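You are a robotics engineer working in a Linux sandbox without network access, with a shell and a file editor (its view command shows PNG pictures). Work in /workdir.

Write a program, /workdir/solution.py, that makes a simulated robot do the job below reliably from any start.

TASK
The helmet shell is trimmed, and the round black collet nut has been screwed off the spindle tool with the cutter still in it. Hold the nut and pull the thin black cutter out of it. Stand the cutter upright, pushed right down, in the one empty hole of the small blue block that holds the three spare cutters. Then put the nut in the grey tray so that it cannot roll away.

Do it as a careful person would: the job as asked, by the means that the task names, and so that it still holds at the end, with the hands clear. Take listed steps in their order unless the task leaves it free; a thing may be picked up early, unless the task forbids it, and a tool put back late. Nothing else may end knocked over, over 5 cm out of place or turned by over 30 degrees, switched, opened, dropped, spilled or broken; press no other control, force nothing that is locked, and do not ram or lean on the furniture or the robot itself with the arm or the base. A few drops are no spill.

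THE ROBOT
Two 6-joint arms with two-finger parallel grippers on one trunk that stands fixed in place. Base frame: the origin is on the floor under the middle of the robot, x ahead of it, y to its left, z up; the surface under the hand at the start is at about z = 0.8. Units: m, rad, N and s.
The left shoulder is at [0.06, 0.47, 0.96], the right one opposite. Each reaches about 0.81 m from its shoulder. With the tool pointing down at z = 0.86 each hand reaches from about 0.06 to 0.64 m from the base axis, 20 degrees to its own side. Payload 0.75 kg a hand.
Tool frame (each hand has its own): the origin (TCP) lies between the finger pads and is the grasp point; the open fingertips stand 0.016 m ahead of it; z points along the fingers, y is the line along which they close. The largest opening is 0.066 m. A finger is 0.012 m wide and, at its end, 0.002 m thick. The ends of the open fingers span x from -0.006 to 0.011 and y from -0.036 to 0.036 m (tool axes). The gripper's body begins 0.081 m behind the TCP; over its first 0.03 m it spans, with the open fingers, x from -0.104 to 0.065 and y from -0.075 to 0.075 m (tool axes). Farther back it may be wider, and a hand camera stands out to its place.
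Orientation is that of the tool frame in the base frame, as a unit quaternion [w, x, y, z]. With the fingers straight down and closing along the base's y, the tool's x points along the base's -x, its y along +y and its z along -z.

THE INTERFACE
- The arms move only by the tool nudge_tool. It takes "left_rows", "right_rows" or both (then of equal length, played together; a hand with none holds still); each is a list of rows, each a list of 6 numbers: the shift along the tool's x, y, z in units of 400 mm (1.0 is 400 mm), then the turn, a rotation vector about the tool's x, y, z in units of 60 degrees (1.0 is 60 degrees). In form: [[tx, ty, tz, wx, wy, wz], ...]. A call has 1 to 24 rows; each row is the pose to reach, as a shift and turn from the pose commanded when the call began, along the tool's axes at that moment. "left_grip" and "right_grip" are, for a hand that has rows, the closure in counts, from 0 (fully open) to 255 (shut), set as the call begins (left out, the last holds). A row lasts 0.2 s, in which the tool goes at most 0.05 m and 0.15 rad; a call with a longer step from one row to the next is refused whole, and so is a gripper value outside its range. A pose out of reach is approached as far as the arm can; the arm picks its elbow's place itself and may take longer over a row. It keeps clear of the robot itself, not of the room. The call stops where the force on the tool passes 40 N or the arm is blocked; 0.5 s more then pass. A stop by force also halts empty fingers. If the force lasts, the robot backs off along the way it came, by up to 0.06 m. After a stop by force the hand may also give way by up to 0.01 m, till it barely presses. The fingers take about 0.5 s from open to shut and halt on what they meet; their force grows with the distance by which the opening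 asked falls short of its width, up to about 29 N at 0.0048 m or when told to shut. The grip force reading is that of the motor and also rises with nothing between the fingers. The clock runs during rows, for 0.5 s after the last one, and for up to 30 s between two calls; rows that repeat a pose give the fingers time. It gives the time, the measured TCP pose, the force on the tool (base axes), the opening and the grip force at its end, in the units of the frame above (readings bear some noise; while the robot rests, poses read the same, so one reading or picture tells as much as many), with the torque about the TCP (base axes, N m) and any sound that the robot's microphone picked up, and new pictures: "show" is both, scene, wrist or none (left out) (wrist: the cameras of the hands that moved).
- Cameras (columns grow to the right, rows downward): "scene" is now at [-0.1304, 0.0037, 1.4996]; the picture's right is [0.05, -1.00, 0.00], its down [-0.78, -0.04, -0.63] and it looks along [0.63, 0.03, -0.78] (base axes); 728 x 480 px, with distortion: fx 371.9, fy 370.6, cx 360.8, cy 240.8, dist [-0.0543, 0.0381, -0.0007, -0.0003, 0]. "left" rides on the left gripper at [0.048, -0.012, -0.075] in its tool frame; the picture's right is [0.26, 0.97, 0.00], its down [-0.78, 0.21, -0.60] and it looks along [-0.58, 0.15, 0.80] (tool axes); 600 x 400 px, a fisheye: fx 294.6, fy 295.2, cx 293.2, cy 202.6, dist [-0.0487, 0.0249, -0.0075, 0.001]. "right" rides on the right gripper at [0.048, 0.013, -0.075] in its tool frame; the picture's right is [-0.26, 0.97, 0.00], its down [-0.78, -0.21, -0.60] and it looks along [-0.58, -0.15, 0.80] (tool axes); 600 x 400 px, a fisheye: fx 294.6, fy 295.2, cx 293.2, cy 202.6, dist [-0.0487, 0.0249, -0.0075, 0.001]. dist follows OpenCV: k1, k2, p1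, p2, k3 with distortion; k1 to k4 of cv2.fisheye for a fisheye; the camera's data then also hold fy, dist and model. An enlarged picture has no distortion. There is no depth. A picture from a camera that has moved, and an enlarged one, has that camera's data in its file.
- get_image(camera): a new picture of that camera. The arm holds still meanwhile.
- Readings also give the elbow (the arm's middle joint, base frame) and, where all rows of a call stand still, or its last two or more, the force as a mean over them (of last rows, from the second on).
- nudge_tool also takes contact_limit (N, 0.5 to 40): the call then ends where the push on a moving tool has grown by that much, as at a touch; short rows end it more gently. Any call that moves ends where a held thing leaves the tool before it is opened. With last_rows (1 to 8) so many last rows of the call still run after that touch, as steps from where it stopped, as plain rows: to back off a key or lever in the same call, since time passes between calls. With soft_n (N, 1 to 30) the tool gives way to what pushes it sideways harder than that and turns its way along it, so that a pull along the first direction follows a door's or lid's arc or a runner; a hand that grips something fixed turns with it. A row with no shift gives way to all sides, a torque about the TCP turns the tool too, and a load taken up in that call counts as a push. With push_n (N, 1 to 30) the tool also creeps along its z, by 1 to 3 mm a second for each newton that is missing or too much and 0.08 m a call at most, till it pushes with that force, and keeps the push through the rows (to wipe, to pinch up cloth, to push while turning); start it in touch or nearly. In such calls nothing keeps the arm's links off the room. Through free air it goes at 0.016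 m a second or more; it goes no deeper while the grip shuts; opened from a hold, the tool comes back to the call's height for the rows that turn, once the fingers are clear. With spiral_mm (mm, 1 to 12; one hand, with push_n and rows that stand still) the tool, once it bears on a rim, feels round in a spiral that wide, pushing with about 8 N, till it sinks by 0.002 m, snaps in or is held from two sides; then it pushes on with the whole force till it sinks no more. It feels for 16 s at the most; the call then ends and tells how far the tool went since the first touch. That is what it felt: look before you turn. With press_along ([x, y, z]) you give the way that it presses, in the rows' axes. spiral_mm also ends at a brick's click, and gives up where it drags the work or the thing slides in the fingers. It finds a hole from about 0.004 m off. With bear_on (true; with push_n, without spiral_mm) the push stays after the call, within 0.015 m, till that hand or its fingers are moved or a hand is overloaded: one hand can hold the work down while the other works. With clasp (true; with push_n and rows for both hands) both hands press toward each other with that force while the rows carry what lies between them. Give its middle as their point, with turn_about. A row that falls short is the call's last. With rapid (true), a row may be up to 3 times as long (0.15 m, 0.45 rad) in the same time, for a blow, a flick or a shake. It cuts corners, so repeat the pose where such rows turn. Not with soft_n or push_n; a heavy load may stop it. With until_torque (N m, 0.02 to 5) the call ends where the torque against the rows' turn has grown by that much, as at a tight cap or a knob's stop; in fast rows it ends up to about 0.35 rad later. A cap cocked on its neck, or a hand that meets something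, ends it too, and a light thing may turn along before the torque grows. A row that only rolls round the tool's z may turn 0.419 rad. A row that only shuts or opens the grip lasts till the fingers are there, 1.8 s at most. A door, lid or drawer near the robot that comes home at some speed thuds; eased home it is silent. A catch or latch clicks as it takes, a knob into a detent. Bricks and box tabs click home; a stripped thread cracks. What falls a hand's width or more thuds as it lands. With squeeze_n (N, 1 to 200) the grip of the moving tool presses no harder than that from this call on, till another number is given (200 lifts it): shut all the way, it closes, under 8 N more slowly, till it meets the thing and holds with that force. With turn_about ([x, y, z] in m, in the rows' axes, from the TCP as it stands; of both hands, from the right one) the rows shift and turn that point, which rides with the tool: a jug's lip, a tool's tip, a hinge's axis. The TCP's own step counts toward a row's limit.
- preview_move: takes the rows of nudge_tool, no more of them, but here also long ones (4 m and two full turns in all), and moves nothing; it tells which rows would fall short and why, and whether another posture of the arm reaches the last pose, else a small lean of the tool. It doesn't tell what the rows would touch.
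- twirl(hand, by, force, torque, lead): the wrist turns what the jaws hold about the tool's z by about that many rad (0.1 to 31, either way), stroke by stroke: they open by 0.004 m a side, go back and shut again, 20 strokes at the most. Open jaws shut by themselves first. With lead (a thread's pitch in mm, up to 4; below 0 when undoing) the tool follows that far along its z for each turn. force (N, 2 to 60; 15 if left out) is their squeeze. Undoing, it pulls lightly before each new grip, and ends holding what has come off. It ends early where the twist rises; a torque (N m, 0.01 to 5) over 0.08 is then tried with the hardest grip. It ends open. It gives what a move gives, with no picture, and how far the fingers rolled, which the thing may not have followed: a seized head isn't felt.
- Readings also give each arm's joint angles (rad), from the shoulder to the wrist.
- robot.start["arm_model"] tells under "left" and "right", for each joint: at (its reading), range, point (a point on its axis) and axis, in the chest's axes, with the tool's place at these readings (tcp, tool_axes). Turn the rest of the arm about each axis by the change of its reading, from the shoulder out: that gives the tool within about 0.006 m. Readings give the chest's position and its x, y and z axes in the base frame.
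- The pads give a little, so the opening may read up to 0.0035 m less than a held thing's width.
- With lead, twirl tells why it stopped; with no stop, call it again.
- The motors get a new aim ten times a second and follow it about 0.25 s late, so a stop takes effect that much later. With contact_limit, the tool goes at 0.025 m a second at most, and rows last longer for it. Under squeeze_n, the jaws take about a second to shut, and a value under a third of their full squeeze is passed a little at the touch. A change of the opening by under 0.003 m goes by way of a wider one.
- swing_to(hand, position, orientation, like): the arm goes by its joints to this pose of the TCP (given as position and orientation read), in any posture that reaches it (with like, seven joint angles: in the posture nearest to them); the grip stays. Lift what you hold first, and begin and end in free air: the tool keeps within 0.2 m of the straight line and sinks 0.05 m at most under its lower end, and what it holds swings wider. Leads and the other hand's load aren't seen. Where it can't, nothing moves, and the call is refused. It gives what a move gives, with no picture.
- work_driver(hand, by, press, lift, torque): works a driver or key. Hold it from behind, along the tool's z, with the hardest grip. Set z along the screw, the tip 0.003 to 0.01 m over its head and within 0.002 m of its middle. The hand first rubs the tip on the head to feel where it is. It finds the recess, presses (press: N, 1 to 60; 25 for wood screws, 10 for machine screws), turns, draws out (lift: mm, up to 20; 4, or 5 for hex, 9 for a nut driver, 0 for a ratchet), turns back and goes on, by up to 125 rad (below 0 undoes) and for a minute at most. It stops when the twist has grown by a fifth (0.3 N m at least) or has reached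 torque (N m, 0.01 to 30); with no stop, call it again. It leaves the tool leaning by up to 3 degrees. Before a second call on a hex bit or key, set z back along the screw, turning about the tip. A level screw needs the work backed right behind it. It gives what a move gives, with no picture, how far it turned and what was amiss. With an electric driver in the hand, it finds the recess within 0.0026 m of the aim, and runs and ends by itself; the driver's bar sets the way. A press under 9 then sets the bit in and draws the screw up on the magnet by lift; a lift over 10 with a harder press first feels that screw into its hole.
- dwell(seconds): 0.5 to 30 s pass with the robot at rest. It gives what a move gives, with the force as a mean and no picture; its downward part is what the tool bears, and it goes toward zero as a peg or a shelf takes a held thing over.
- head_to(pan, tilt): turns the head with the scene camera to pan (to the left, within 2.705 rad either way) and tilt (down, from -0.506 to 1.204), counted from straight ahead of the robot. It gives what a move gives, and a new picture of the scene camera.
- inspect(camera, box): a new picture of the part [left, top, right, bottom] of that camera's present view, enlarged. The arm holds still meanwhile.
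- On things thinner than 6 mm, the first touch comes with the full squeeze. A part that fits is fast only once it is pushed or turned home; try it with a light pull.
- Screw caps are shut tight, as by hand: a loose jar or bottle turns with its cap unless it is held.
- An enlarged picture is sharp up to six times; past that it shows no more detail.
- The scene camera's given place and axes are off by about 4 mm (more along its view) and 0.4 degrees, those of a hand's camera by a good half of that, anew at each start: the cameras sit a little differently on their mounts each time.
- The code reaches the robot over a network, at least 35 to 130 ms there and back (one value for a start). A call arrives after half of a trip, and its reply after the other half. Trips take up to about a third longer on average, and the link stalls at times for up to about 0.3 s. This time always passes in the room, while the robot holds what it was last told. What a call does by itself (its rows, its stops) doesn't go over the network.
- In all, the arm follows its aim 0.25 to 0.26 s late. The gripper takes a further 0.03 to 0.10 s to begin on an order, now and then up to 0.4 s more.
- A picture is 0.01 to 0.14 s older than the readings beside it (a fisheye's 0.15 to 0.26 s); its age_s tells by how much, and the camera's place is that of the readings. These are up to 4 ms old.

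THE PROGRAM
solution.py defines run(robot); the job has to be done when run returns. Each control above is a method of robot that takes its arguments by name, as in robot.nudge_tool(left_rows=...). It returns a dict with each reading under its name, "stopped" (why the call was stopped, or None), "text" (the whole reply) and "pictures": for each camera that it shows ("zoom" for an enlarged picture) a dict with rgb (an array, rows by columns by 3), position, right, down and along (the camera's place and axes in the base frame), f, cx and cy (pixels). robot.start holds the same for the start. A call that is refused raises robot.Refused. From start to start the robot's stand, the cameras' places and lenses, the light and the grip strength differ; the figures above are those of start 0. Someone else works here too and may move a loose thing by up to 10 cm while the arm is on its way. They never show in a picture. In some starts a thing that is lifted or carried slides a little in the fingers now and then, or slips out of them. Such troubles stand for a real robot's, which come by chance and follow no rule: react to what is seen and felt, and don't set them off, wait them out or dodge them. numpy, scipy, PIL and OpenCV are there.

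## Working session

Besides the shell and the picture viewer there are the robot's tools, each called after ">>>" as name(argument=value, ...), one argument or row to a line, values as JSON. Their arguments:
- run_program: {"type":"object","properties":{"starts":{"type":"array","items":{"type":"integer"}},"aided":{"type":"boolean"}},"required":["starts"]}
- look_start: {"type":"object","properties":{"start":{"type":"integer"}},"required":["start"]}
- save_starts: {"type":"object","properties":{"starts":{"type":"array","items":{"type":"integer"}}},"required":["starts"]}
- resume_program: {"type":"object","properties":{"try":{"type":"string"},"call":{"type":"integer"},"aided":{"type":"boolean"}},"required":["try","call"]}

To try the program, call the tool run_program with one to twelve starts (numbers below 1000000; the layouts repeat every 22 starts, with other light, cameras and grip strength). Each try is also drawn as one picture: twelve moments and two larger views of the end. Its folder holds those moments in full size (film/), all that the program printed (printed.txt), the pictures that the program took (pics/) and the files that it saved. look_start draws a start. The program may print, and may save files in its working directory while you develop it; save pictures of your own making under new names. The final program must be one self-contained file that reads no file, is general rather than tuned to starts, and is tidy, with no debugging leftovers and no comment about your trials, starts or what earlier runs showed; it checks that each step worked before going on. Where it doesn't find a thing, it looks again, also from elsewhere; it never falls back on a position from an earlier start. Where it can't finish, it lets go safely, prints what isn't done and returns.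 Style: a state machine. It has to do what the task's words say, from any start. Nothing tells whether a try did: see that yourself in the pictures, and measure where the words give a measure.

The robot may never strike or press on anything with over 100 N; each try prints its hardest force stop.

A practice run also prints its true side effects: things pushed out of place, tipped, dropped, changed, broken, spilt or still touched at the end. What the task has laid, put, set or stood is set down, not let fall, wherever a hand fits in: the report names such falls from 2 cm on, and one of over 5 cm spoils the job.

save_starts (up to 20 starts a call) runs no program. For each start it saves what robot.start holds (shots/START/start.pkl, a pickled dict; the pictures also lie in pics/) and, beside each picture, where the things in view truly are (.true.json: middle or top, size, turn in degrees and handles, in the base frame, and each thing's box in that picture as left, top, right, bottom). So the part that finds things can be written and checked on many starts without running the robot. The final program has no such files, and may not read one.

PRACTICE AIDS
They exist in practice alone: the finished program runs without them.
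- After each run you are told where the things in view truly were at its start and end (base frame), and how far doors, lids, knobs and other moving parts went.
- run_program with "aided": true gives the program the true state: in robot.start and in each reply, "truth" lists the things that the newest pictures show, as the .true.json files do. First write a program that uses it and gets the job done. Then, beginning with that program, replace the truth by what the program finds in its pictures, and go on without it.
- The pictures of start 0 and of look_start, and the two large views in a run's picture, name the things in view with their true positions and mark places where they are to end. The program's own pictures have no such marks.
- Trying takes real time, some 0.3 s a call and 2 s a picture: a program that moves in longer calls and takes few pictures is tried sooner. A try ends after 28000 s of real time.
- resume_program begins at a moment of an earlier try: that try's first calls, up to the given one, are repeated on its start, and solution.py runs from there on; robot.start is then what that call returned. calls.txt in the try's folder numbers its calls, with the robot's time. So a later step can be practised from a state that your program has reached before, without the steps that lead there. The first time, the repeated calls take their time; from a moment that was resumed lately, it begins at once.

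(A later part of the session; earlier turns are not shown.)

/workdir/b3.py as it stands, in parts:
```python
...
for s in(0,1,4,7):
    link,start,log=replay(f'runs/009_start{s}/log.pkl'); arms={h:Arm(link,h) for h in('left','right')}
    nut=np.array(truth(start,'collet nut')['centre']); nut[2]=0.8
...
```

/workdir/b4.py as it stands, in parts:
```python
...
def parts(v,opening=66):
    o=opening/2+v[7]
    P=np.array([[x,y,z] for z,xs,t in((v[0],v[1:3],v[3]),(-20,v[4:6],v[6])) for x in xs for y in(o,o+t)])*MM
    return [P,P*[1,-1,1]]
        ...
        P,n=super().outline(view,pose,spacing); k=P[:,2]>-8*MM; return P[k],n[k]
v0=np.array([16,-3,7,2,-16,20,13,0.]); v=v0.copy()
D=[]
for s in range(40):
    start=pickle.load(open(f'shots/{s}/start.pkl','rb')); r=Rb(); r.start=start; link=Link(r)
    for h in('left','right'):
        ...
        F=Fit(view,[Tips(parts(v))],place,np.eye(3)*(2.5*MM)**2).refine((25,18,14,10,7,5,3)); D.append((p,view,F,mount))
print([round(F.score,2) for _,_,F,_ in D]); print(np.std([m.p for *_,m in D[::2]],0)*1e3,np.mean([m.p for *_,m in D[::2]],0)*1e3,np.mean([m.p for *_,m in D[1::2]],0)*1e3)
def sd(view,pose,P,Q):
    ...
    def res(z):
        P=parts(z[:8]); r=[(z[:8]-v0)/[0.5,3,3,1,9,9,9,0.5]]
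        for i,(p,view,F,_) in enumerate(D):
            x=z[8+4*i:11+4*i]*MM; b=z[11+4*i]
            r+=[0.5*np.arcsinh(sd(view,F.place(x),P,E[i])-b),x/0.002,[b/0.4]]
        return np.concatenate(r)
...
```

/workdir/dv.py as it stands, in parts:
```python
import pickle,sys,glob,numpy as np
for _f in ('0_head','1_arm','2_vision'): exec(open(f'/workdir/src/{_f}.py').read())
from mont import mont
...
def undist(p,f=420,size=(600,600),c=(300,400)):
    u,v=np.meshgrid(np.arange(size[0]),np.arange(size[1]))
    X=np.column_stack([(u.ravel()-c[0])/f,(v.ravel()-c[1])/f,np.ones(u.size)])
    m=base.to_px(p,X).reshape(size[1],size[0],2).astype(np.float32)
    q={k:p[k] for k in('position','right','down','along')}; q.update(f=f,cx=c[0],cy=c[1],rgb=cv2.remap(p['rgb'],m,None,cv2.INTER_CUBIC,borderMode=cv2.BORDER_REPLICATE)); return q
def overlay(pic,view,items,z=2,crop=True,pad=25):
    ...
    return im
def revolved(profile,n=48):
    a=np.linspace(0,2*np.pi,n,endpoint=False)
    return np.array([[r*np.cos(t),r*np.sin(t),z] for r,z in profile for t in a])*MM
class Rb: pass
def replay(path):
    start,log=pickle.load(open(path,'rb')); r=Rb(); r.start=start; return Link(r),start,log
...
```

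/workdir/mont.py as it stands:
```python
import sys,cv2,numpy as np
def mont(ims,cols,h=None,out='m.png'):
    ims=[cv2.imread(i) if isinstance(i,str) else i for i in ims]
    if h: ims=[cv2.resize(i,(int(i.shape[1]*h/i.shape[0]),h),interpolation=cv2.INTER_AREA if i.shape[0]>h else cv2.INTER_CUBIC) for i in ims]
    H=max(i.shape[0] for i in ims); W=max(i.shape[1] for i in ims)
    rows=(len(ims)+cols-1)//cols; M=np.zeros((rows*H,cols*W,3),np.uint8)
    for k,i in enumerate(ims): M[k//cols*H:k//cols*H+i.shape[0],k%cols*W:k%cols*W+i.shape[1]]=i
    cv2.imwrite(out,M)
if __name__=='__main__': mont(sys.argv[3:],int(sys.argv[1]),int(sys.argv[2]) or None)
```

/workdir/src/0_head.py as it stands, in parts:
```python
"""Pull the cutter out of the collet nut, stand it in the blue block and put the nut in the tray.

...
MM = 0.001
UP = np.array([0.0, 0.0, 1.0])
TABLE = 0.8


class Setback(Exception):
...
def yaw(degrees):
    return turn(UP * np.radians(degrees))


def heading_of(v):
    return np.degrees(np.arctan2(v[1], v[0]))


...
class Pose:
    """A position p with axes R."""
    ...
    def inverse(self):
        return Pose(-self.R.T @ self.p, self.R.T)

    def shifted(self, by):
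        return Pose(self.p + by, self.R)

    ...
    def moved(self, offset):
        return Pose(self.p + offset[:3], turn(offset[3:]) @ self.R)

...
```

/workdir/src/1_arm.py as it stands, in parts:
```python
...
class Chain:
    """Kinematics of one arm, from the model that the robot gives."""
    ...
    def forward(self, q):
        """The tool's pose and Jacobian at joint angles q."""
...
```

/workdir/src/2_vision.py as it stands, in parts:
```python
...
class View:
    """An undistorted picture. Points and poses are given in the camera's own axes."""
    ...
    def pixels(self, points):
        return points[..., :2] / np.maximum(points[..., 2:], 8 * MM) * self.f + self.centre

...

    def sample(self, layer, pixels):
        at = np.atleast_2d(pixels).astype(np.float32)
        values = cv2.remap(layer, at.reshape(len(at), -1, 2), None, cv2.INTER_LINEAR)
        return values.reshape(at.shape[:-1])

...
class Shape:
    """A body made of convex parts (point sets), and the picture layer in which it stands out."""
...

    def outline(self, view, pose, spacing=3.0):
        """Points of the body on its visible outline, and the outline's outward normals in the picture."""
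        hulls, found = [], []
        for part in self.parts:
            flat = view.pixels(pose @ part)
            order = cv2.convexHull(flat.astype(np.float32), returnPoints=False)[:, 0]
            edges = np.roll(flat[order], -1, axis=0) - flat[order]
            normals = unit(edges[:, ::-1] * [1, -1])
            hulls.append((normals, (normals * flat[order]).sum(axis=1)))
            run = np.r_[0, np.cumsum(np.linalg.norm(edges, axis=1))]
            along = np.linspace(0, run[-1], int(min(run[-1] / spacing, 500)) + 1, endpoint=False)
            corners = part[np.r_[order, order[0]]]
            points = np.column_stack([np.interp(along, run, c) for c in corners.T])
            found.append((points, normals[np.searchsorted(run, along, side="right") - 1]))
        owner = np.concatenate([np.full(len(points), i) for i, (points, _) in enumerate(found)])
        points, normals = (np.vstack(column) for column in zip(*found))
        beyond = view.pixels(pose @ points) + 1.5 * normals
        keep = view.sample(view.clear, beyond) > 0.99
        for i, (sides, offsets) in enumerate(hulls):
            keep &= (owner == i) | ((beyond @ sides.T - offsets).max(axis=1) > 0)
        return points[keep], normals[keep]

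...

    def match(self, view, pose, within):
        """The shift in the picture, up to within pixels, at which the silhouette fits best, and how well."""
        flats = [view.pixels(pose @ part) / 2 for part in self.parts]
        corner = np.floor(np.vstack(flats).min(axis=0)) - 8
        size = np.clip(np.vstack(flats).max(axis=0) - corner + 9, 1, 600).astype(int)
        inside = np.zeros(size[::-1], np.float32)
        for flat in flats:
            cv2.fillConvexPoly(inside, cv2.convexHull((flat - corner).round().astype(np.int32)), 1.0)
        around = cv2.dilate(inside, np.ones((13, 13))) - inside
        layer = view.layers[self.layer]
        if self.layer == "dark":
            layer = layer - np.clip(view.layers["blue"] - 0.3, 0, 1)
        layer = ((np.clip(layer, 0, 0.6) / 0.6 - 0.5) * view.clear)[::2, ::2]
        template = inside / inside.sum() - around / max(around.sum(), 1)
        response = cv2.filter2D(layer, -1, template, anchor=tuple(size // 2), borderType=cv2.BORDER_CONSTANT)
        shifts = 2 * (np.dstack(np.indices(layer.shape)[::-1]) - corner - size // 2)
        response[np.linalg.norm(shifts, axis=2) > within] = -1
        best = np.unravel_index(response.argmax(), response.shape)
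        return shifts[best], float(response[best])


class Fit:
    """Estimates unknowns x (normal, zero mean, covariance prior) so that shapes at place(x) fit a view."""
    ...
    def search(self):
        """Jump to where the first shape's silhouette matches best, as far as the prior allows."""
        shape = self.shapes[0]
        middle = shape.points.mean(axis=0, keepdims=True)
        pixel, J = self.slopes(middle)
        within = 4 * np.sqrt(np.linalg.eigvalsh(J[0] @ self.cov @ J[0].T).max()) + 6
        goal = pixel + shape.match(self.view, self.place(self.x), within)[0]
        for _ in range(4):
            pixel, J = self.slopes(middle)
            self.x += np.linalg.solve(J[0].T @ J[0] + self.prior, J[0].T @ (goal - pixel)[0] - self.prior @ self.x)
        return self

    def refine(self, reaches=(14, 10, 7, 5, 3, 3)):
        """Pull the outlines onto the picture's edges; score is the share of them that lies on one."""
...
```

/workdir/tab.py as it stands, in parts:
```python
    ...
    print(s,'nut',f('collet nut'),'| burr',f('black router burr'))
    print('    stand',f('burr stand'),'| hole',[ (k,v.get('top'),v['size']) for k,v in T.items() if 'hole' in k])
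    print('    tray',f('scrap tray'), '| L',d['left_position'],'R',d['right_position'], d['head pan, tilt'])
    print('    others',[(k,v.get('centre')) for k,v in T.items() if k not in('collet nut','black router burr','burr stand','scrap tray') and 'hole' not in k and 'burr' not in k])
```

View /workdir/m.png

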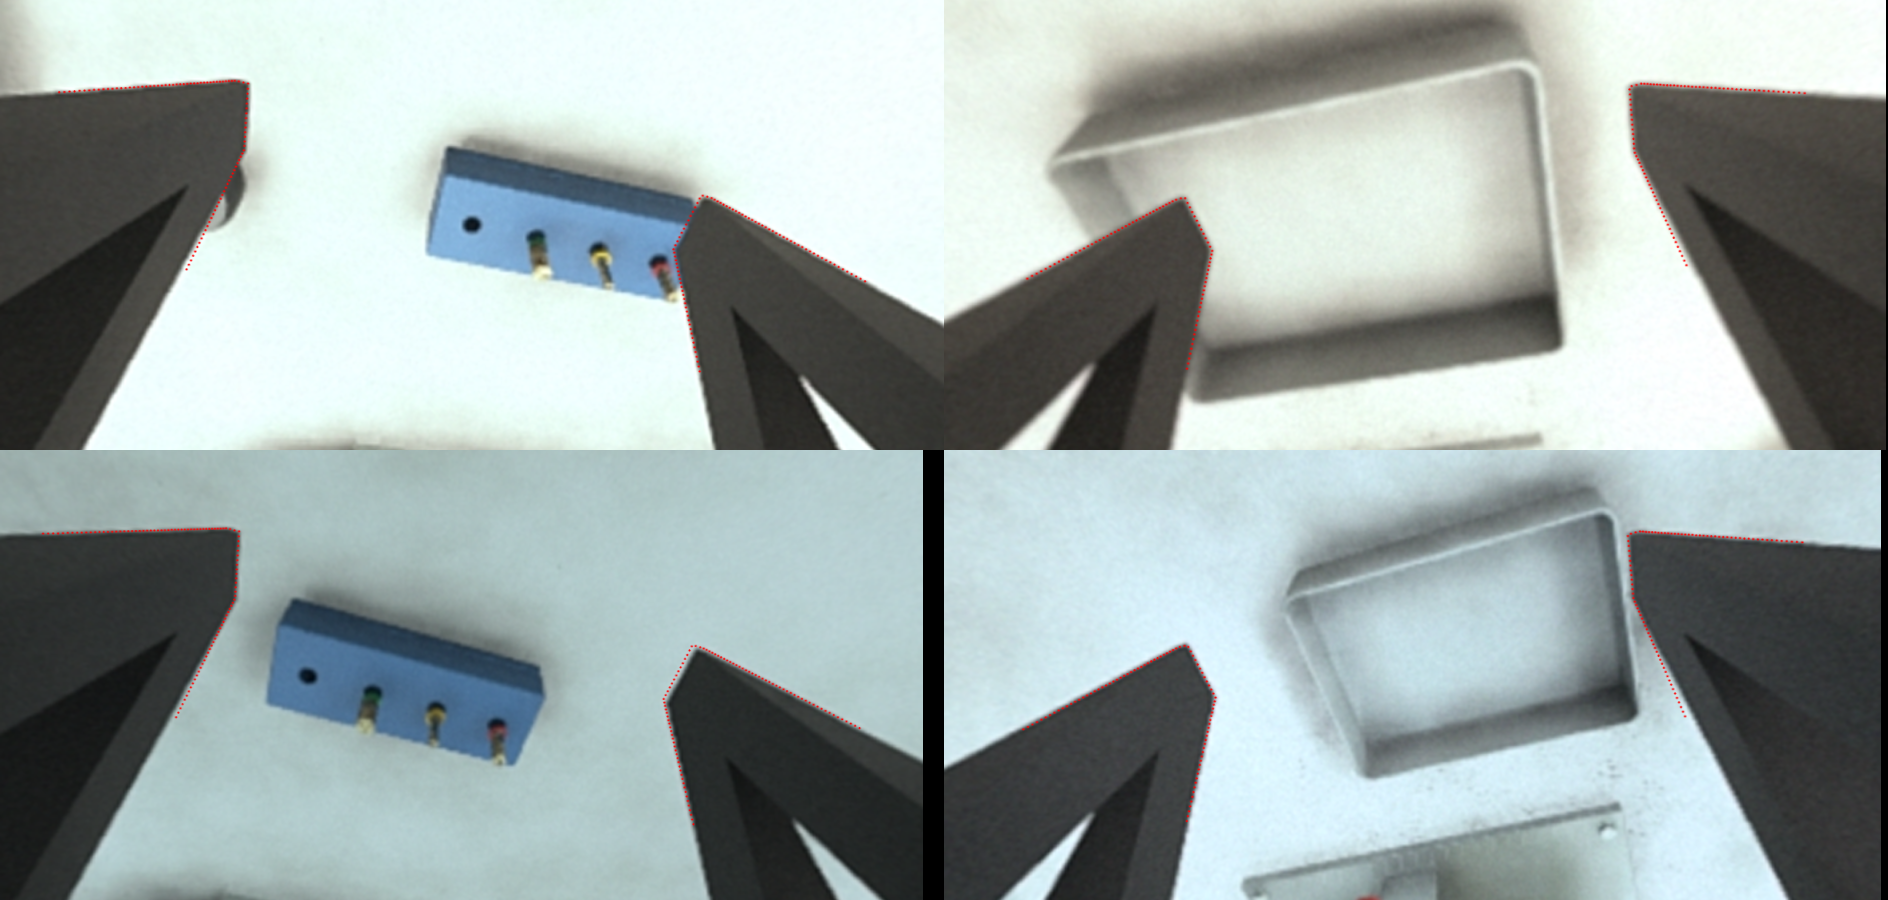

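```bash
cd /workdir && python3 - <<'EOF'
s=open('b4.py').read()
s=s.replace("t2 o'","t2 o2'").replace("o=opening/2+v[7]","o=opening/2")
s=s.replace("for z,xs,t in((v[0],v[1:3],v[3]),(-20,v[4:6],v[6])) for x in xs for y in(o,o+t)","for z,xs,t,i in((v[0],v[1:3],v[3],0),(-20,v[4:6],v[6],v[7])) for x in xs for y in(o+i,o+t)")
s=s.replace("v0=np.array([16,-3,7,2,-16,20,13,0.])","v0=np.array([16,-1.2,8.6,1.6,-8,15.6,17,1.])").replace("[0.5,3,3,1,9,9,9,0.5]","[0.5,3,3,1,9,9,9,5]")
s=s.replace("print([round(F.score,2) for _,_,F,_ in D])","print(np.percentile([F.score for _,_,F,_ in D],[0,10,50]))")
open('b4.py','w').write(s)
EOF
python3 b4.py; sed -n 1,60p a4.py; ls runs/006_start0/pics | tr '\n' ' '
```

```text
[0.74 0.79 0.87]
[0.5  0.61 0.14] [ 47.46 -12.65 -75.2 ] [ 47.74  12.76 -75.56]
570 {'zt': 16.04, 'xa': -1.44, 'xb': 8.46, 't': 1.8, 'xa2': -14.07, 'xb2': 14.91, 't2': 19.95, 'o2': 3.39} [ 0.36  0.66 -0.4   0.02] [-0.35  0.22  0.38 -0.06] [2.08 1.5  2.31 0.09]
531 {'zt': 16.04, 'xa': -1.45, 'xb': 8.43, 't': 1.88, 'xa2': -14.14, 'xb2': 14.96, 't2': 19.75, 'o2': 3.44} [ 0.36  0.66 -0.41  0.02] [-0.35  0.21  0.39 -0.06] [2.08 1.5  2.31 0.1 ]
485 {'zt': 16.04, 'xa': -1.45, 'xb': 8.43, 't': 1.88, 'xa2': -14.16, 'xb2': 14.97, 't2': 19.73, 'o2': 3.45} [ 0.36  0.66 -0.41  0.02] [-0.35  0.21  0.39 -0.06] [2.08 1.5  2.31 0.1 ]
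468 {'zt': 16.04, 'xa': -1.45, 'xb': 8.43, 't': 1.88, 'xa2': -14.16, 'xb2': 14.97, 't2': 19.74, 'o2': 3.45} [ 0.36  0.66 -0.41  0.02] [-0.35  0.21  0.39 -0.06] [2.08 1.5  2.31 0.1 ]
[0.69 0.88 0.97]
[0.06 0.03 0.31]
from vis import *
from mont import mont
np.set_printoptions(precision=1,suppress=True,linewidth=200)
def model(l=0.122,w=0.042): return np.vstack([boxpts(0.124,0.044,0,0.008),boxpts(l,w,0.008,0.030)])
def obs(p,X):
    b,f=blueness(p['rgb']); m=cv2.morphologyEx((b>0.13).astype(np.uint8),cv2.MORPH_OPEN,np.ones((3,3)))
    n,lab,st,cen=cv2.connectedComponentsWithStats(m); u=project(p,X)[0]
    k=1+np.argmax(st[1:,4]/(1+(np.linalg.norm(cen[1:]-u,axis=1)/40)**4))
    c=max(cv2.findContours((lab==k).astype(np.uint8),cv2.RETR_EXTERNAL,cv2.CHAIN_APPROX_NONE)[0],key=len)[:,0]
    e=subpix_edge(f[...,0],c); H,W=m.shape
    ok=(c[:,0]>3)&(c[:,1]>3)&(c[:,0]<W-4)&(c[:,1]<H-4)
    hull=cv2.convexHull(c); ok&=np.array([cv2.pointPolygonTest(hull,(float(a),float(b)),True)<6 for a,b in c])
    filled=np.zeros_like(m); cv2.drawContours(filled,[hull],-1,1,-1)
    g=f.mean(2); dark=((g<0.4*np.median(g[lab==k]))&(filled>0)).astype(np.uint8)
    n,lab2,st,cen=cv2.connectedComponentsWithStats(dark)
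    return e[ok],cen[1:][st[1:,4]>8],ok.mean()
out=[];res=[]
for s in(0,1,4):
  L=pickle.load(open(f'runs/006_start{s}/log.pkl','rb'))
  y0={0:.17,1:.12,4:.12}[s]; Rb=rot([0,0,1],-90); pb=np.array([0.45,y0,0.8]); M=model()@Rb.T+pb; hole=pb+[0,-0.045,0.03]
  for n,k,o in L:
    if 'tag' in k and o.get('pictures'):
        h=k['tag'][0]; p=o['pictures'][h]; e,dk,frac=obs(p,pb+[0,0,0.02]); r=rays(p,e); F=frame_along(r.mean(0)); Q=r@F; Q=Q[:,:2]/Q[:,2:]
        tcp=np.array(o[h+'_position']); C=np.array(p['position']); Rc=cam_R(p)
        def cam(x): D=Rot.from_rotvec(x[3:]).as_matrix(); return tcp+x[:3]+D@(C-tcp),D@Rc
        hu=None
        def f(x):
            c,R=cam(x); P=(M-c)@R@F; d=hull_dist(P[:,:2]/P[:,2:],Q)*295
            if hu is not None: d=np.r_[d,np.repeat(to_px(p,(hole-c)@R)[0]-hu,20)]
            return np.r_[d,x[:3]/0.03,x[3:]/0.3]
        x=np.zeros(6)
        for sc in(10,2,0.5):
            x=least_squares(f,x,loss='cauchy',f_scale=sc,x_scale=[1e-3]*3+[1e-2]*3,diff_step=None).x
            if sc==2 and len(dk):
                c,R=cam(x); u=to_px(p,(hole-c)@R)[0]; j=np.linalg.norm(dk-u,axis=1).argmin()
                if np.linalg.norm(dk[j]-u)<5: hu=dk[j]
        d=f(x)[:len(Q)]; Rt=quat_R(o[h+'_orientation'])
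        print(s,h,k['tag'][2:],'dp',x[:3]*1e3,'dR',np.degrees(x[3:]),'tool',np.degrees(Rt.T@x[3:]),'med %.2f inl %.2f vis %.2f'%(np.median(abs(d)),(abs(d)<1).mean(),frac),hu is not None, np.array(o[h+'_joint angles']))
        res.append((s,h,np.array(o[h+'_joint angles']),x,frac))
        im=cv2.resize(p['rgb'][:,:,::-1],None,fx=2,fy=2); c,R=cam(x)
        for u in to_px(p,(M-c)@R): cv2.circle(im,tuple((u*2+0.5).astype(int)),1,(0,0,255),-1)
        for u in e: im[min(799,int(u[1]*2+.5)),min(1199,int(u[0]*2+.5))]=(0,255,0)
        if s==1: out.append(im[:400,300:1100])
mont(out[:8]+out[11:15],3,300); pickle.dump(res,open('err.pkl','wb'))
000_left.json 000_left.png 000_right.json 000_right.png 000_scene.json 000_scene.png 002_left.json 002_left.png 003_left.json 003_left.png 005_left.json 005_left.png 029_left.json 029_left.png 031_left.json 031_left.png 032_left.json 032_left.png 033_left.json 033_left.png 035_left.json 035_left.png 036_left.json 036_left.png 037_left.json 037_left.png 040_right.json 040_right.png 042_right.json 042_right.png 043_right.json 043_right.png 068_right.json 068_right.png 069_right.json 069_right.png 070_right.json 070_right.png 
```

```bash
cd /workdir && cat > src/3_parts.py <<'EOF'
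# ---------------------------------------------------------------- the parts (sizes in mm, z up from their foot)

def revolved(*profile):
    """Points of a round part, from (radius, height) pairs."""
    angles = np.linspace(0, 2 * np.pi, 40, endpoint=False)
    return np.array([[r * np.cos(a), r * np.sin(a), z] for r, z in profile for a in angles]) * MM


def cuboid(xs, ys, zs):
    return np.array(list(itertools.product(xs, ys, zs)), float) * MM


def bevelled(length, width, low, high, bevel=0.8):
    x, y = np.array([-length, length]) / 2, np.array([-width, width]) / 2
    less = np.array([bevel, -bevel])
    z = np.array([low, high])
    return np.vstack([cuboid(x, y + less, z + less), cuboid(x + less, y, z + less), cuboid(x + less, y + less, z)])


def finger_pair(opening, *sections):
    """Both fingers in tool axes; a section is (z, lowest x, highest x, inner y, outer y)."""
    finger = np.vstack([cuboid(s[1:3], s[3:], s[:1]) for s in sections]) + [0, opening / 2, 0]
    return [finger, finger * [1, -1, 1]]


class Fingertips(Shape):
    """The wedge at the end of each finger."""

    def __init__(self, opening):
        super().__init__(finger_pair(opening, (16, -1.45, 8.45, 0, 1.9), (-20, -14.2, 15, 3.45, 19.7)))

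    def outline(self, view, pose):
        points, normals = super().outline(view, pose)
        keep = points[:, 2] > -8 * MM
        return points[keep], normals[keep]


def fingers(opening):
    return Shape(finger_pair(opening, (16, -1.5, 8.5, 0, 2), (-20, -14.5, 15, 3, 20))
                 + finger_pair(opening, (-20, -14.5, 15, 3, 20), (-35, -21, 30, 3, 25), (-55, -27, 31, 3, 25)))


NUT_WIDTH, NUT_HEIGHT = 42 * MM, 23.6 * MM
CUTTER_WIDTH, CUTTER_LENGTH = 6 * MM, 50 * MM
CUTTER_SEAT = 14 * MM  # height of the cutter's foot while it is in the nut
BLOCK_HEIGHT, HOLE_DEPTH = 30 * MM, 22 * MM
HOLES = [np.array([x * MM, 0, BLOCK_HEIGHT]) for x in (-45, -15, 15, 45)]

NUT = Shape([revolved((20.35, 0), (20.85, 0.5), (20.85, 18), (17.6, 23.6))])
CUTTER = Shape([revolved((2.9, 0), (2.9, 28.2)), revolved((4.1, 28.2), (4.1, 30.6)),
                revolved((2.95, 30.6), (2.95, 49.8))])
NUT_WITH_CUTTER = Shape(NUT.parts + [part + UP * CUTTER_SEAT for part in CUTTER.parts])
BLOCK = Shape([bevelled(124, 44, 0, 8), bevelled(122, 42, 8, 30)], "blue", 0.1)
HOLE = revolved((4.3, 0))
TRAY = Shape([cuboid((-96, 96), y, (0, 45)) for y in ((-75, -72), (72, 75))]
             + [cuboid(x, (-71, 71), (0, 45)) for x in ((-100, -97), (97, 100))], contrast=0.025)


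EOF
python3 - <<'EOF'
s=open('/workdir/src/2_vision.py').read()
s=s.replace('''    def match(self, view, pose, within):
        """The shift in the picture, up to within pixels, at which the silhouette fits best, and how well."""''','''    def match(self, view, pose, allowed):
        """The allowed shift in the picture at which the silhouette fits best, and how well it does."""''')
s=s.replace("response[np.linalg.norm(shifts, axis=2) > within] = -1","response[~allowed(shifts)] = -1")
s=s.replace("goal = pixel + shape.match(self.view, self.place(self.x), within)[0]","goal = pixel + shape.match(self.view, self.place(self.x), lambda s: np.linalg.norm(s, axis=2) < within)[0]")
s=s.replace('''    def sample(self''','''    def on_level(self, pixels, height):
        """Where the rays through these pixels meet a level plane, in the base frame."""
        rays = self.rays(pixels) @ self.camera.R.T
        return self.camera.p + rays * (height - self.camera.p[2]) / np.minimum(rays[..., 2:], -1e-3)

    def sample(self''')
s=s.replace("def outline(self, view, pose, spacing=3.0):","def outline(self, view, pose):").replace("run[-1] / spacing","run[-1] / 3")
s+='''def in_work_area(points):
    return (np.abs(points[..., 0] - WORK_AREA[0]) < WORK_AREA[1]) & (np.abs(points[..., 1]) < WORK_AREA[2])


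def find_on_table(view, shape, attitudes, area=in_work_area):
    """The pose in which the shape best fits a scene picture, and the fit's score.

    attitudes are the poses to try, each with the shape resting on the table at the origin."""
    to_camera = view.camera.inverse()
    middle = shape.points.mean(axis=0)

    def slide(pose):
        centre = pose @ middle
        pixel = view.pixels(to_camera @ centre)
        shift, response = shape.match(view, to_camera @ pose, lambda s: area(view.on_level(pixel + s, centre[2])))
        return response, pose.shifted(view.on_level(pixel + shift, centre[2]) - centre)

    def fit(pose):
        def place(x):
            return pose.moved(np.r_[x[:3], 0, 0, x[3]])

        prior = np.diag([8 * MM, 8 * MM, 3 * MM, 0.15]) ** 2
        result = Fit(view, [shape], lambda x: to_camera @ place(x), prior).refine((8, 5, 3, 3))
        return result.score, view.onto_table(place(result.x), place(result.x).p[2] - pose.p[2])

    rough = [slide(slide(attitude.shifted([WORK_AREA[0], 0, 0]))[1]) for attitude in attitudes]
    rough.sort(key=lambda found: -found[0])
    score, pose = max((fit(pose) for _, pose in rough[:3]), key=lambda found: found[0])
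    return pose, score


'''
s=s.replace('''        def place(x):
            return pose.moved(np.r_[x[:3], 0, 0, x[3]])

        prior = np.diag([8 * MM, 8 * MM, 3 * MM, 0.15]) ** 2''','''        def place(x):
            return pose.moved(np.r_[x[:2], 0, 0, 0, x[2]])

        prior = np.diag([8 * MM, 8 * MM, 0.15]) ** 2''').replace("view.onto_table(place(result.x), place(result.x).p[2] - pose.p[2])","place(result.x)")
open('/workdir/src/2_vision.py','w').write(s)
s=open('/workdir/src/0_head.py').read()
s=s.replace("TABLE = 0.8\n","TABLE = 0.8\nWORK_AREA = (0.42, 0.18, 0.42)  # the free part of the table: middle in x, half depth, half width\n")
open('/workdir/src/0_head.py','w').write(s)
s=open('/workdir/dv.py').read()
s=s.replace("'2_vision')","'2_vision','3_parts')")
i=s.index('def revolved'); j=s.index('class Rb'); s=s[:i]+s[j:]
open('/workdir/dv.py','w').write(s)
EOF
cat > b5.py <<'EOF'
from dv import *
import time
def att(n): return [Pose(UP*TABLE,yaw(a)) for a in np.arange(n)*180/n]
pics=[]
for s in(0,1,4,7):
    link,start,log=replay(f'runs/009_start{s}/log.pkl'); pics.append(([r for c,kw,r in log if c=='inspect'][0]['pictures']['zoom'],start['truth']))
import json
for s in range(40):
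    start=pickle.load(open(f'shots/{s}/start.pkl','rb')); 
    if s%3==0: pics.append((undist(start['pictures']['scene'],665,(728,479),(365,240)),pics[{0:0,1:1}.get(s,0)][1] if 0 else json.load(open(glob.glob(f'shots/{s}/pics/*scene.true.json')[0]))))
ims=[]
for p,T in pics:
    if isinstance(T,dict): T=T.get('things',T)
    view=View(p); out=[]; items=[]; t=time.time()
    for name,sh,n in(('collet nut',NUT_WITH_CUTTER,1),('burr stand',BLOCK,12),('scrap tray',TRAY,12)):
        pose,sc=find_on_table(view,sh,att(n)); tr=[t for t in T if t['name']==name]
        out.append(f"{name[-4:]} {sc:.2f} {((pose.p-tr[0]['centre'])[:2]*1e3).round(1) if tr else None} {heading_of(pose.R[:,0]):.1f}"); items.append((sh,view.camera.inverse()@pose))
    print(*out,round(time.time()-t,1)); ims.append(overlay(p,view,items,2))
mont(ims[:6],2,260)
EOF
python3 b5.py
```

```text
 nut 1.00 [-1.7  4.1] -0.1 tand 0.98 [-0.9  4.9] 89.9 tray 0.91 [-4.2  6.3] 90.0 0.4
 nut 1.00 [-7.7 -0.8] -0.5 tand 0.97 [-7.8 -1.1] 90.0 tray 0.92 [-9.   1.9] 90.1 0.4
 nut 1.00 [-5.5 -2.4] -0.0 tand 0.98 [-5.2 -1.9] 89.9 tray 0.90 [-6.4 -1.4] 90.1 0.4
 nut 1.00 [ 6.5 -0.6] -0.2 tand 0.98 [5.6 0.8] 90.4 tray 0.84 [ 5.4 -0.5] 90.2 0.4
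 nut 1.00 [-1.4  4.4] -0.1 tand 0.96 [-0.3  5.2] 89.8 tray 0.79 [-4.   6.6] 90.0 0.4
 nut 1.00 [2.1 1.8] -0.2 tand 0.98 [2.3 1.1] 90.2 tray 0.86 [0.6 4.6] 90.0 0.4
 nut 1.00 [0.7 9.6] -0.0 tand 0.98 [ 0.7 11.4] 90.2 tray 0.84 [-1.2 11.1] 90.3 0.4
 nut 1.00 [ 3.8 -4. ] 0.5 tand 0.96 [ 2.9 -4.3] 90.4 tray 0.73 [ 3.3 -3.3] 90.6 0.4
 nut 1.00 [2.8 1.7] 0.7 tand 0.90 [2.5 2.5] 90.1 tray 0.76 [1.3 3.8] 90.2 0.4
 nut 1.00 [2.4 3.1] -0.5 tand 0.99 [2.8 2.8] 89.9 tray 0.75 [1.  6.7] 90.3 0.4
 nut 1.00 [-2.9  0.3] -0.8 tand 0.94 [-3.5  0.8] 90.4 tray 0.70 [-3.7  1.1] 90.3 0.4
 nut 1.00 [-12.3   3.5] 0.2 tand 0.96 [-12.    0.8] 90.3 tray 0.61 [-13.8   9. ] 91.0 0.4
 nut 1.00 [1.8 1.3] 1.3 tand 0.99 [-1.1  0.9] 91.1 tray 0.72 [3.2 2.7] 91.0 0.4
 nut 1.00 [ 5.  12.1] -0.3 tand 0.92 [ 5.5 16.6] 89.5 tray 0.67 [ 2.4 10.6] 89.7 0.4
 nut 1.00 [ 7.5 -0.1] 0.5 tand 0.99 [8.5 2.6] 89.7 tray 0.67 [ 4.4 -2.3] 89.4 0.4
 nut 1.00 [-6.7  5.3] -1.6 tand 0.97 [-8.1  5.9] 90.4 tray 0.72 [-7.6  6.6] 90.4 0.4
 nut 1.00 [5.2 5. ] -0.2 tand 0.98 [5.2 6.5] 90.1 tray 0.73 [3.  5.6] 90.2 0.4
 nut 1.00 [-0.9  3.2] -1.0 tand 0.99 [-0.2  4. ] 89.8 tray 0.73 [-3.4  6.1] 90.1 0.4
```

View /workdir/m.png

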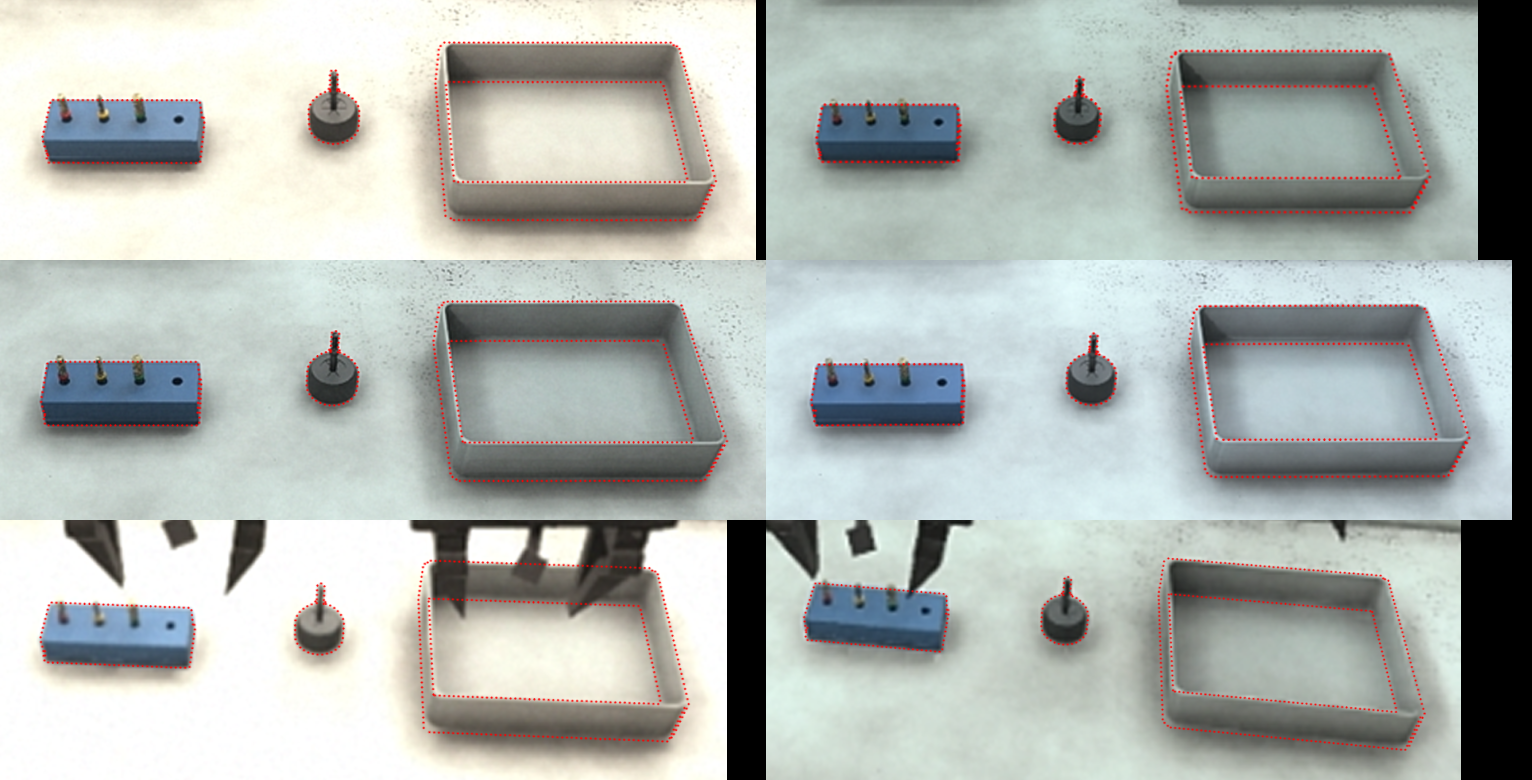

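```bash
cd /workdir && cat > b6.py <<'EOF'
from dv import *
np.set_printoptions(precision=4,suppress=True)
for s in (0,5):
  start=pickle.load(open(f'shots/{s}/start.pkl','rb'))
  for h in('left','right'):
    c=Chain(start,h); q=np.zeros(6); t,J=c.forward(q)
    print(J[3:].T,c.limits.T,t.p,t.R,sep='\n') if s==0 and h=='left' else 0
    print(c.tool.inverse()@c.points[3:], c.axes[3:]@c.tool.R, c.tool.p-start[h+'_position'], c.shoulder)
EOF
python3 b6.py
```

```text
[[ 0.      0.     -1.    ]
 [ 0.0001  1.      0.    ]
 [ 0.0001  1.     -0.    ]
 [-0.      0.     -1.    ]
 [-0.      1.     -0.    ]
 [ 0.      0.0001 -1.    ]]
[[-3.0543 -1.8151  0.0349 -3.0543 -1.8326 -3.0543]
 [ 3.0543  1.2217  3.1067  3.0543  2.1991  3.0543]]
[0.1193 0.47   1.7597]
[[ 1.      0.0008 -0.0009]
 [-0.0008  1.     -0.0001]
 [ 0.0009  0.0001  1.    ]]
[[ 0.06    0.08   -0.1979]
 [-0.0001  0.     -0.1997]
 [-0.      0.     -0.095 ]] [[ 0.6001  0.7997  0.0179]
 [-0.7998  0.6002  0.0006]
 [-0.0008  0.     -1.    ]] [0.     0.0001 0.0002] [0.0599 0.47   0.96  ]
[[ 0.0621 -0.0781 -0.2048]
 [-0.0001  0.0001 -0.1997]
 [-0.      0.     -0.095 ]] [[-0.6222  0.7812  0.0509]
 [ 0.7822  0.6231 -0.0007]
 [ 0.0008  0.      1.    ]] [-0.0002  0.      0.0001] [ 0.0599 -0.47    0.96  ]
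[[ 0.0497  0.0861 -0.1898]
 [-0.0001  0.     -0.1997]
 [-0.      0.     -0.095 ]] [[ 0.4977  0.8617  0.0989]
 [-0.866   0.5001  0.0007]
 [-0.0008 -0.     -1.    ]] [ 0.     -0.0001  0.0001] [0.0599 0.47   0.9601]
[[ 0.0493 -0.086  -0.1869]
 [-0.0001 -0.     -0.1997]
 [-0.      0.     -0.095 ]] [[-0.4947  0.8594 -0.129 ]
 [ 0.8667  0.4988 -0.0006]
 [ 0.0008  0.      1.    ]] [-0.0002  0.     -0.0001] [ 0.0599 -0.47    0.9601]
```

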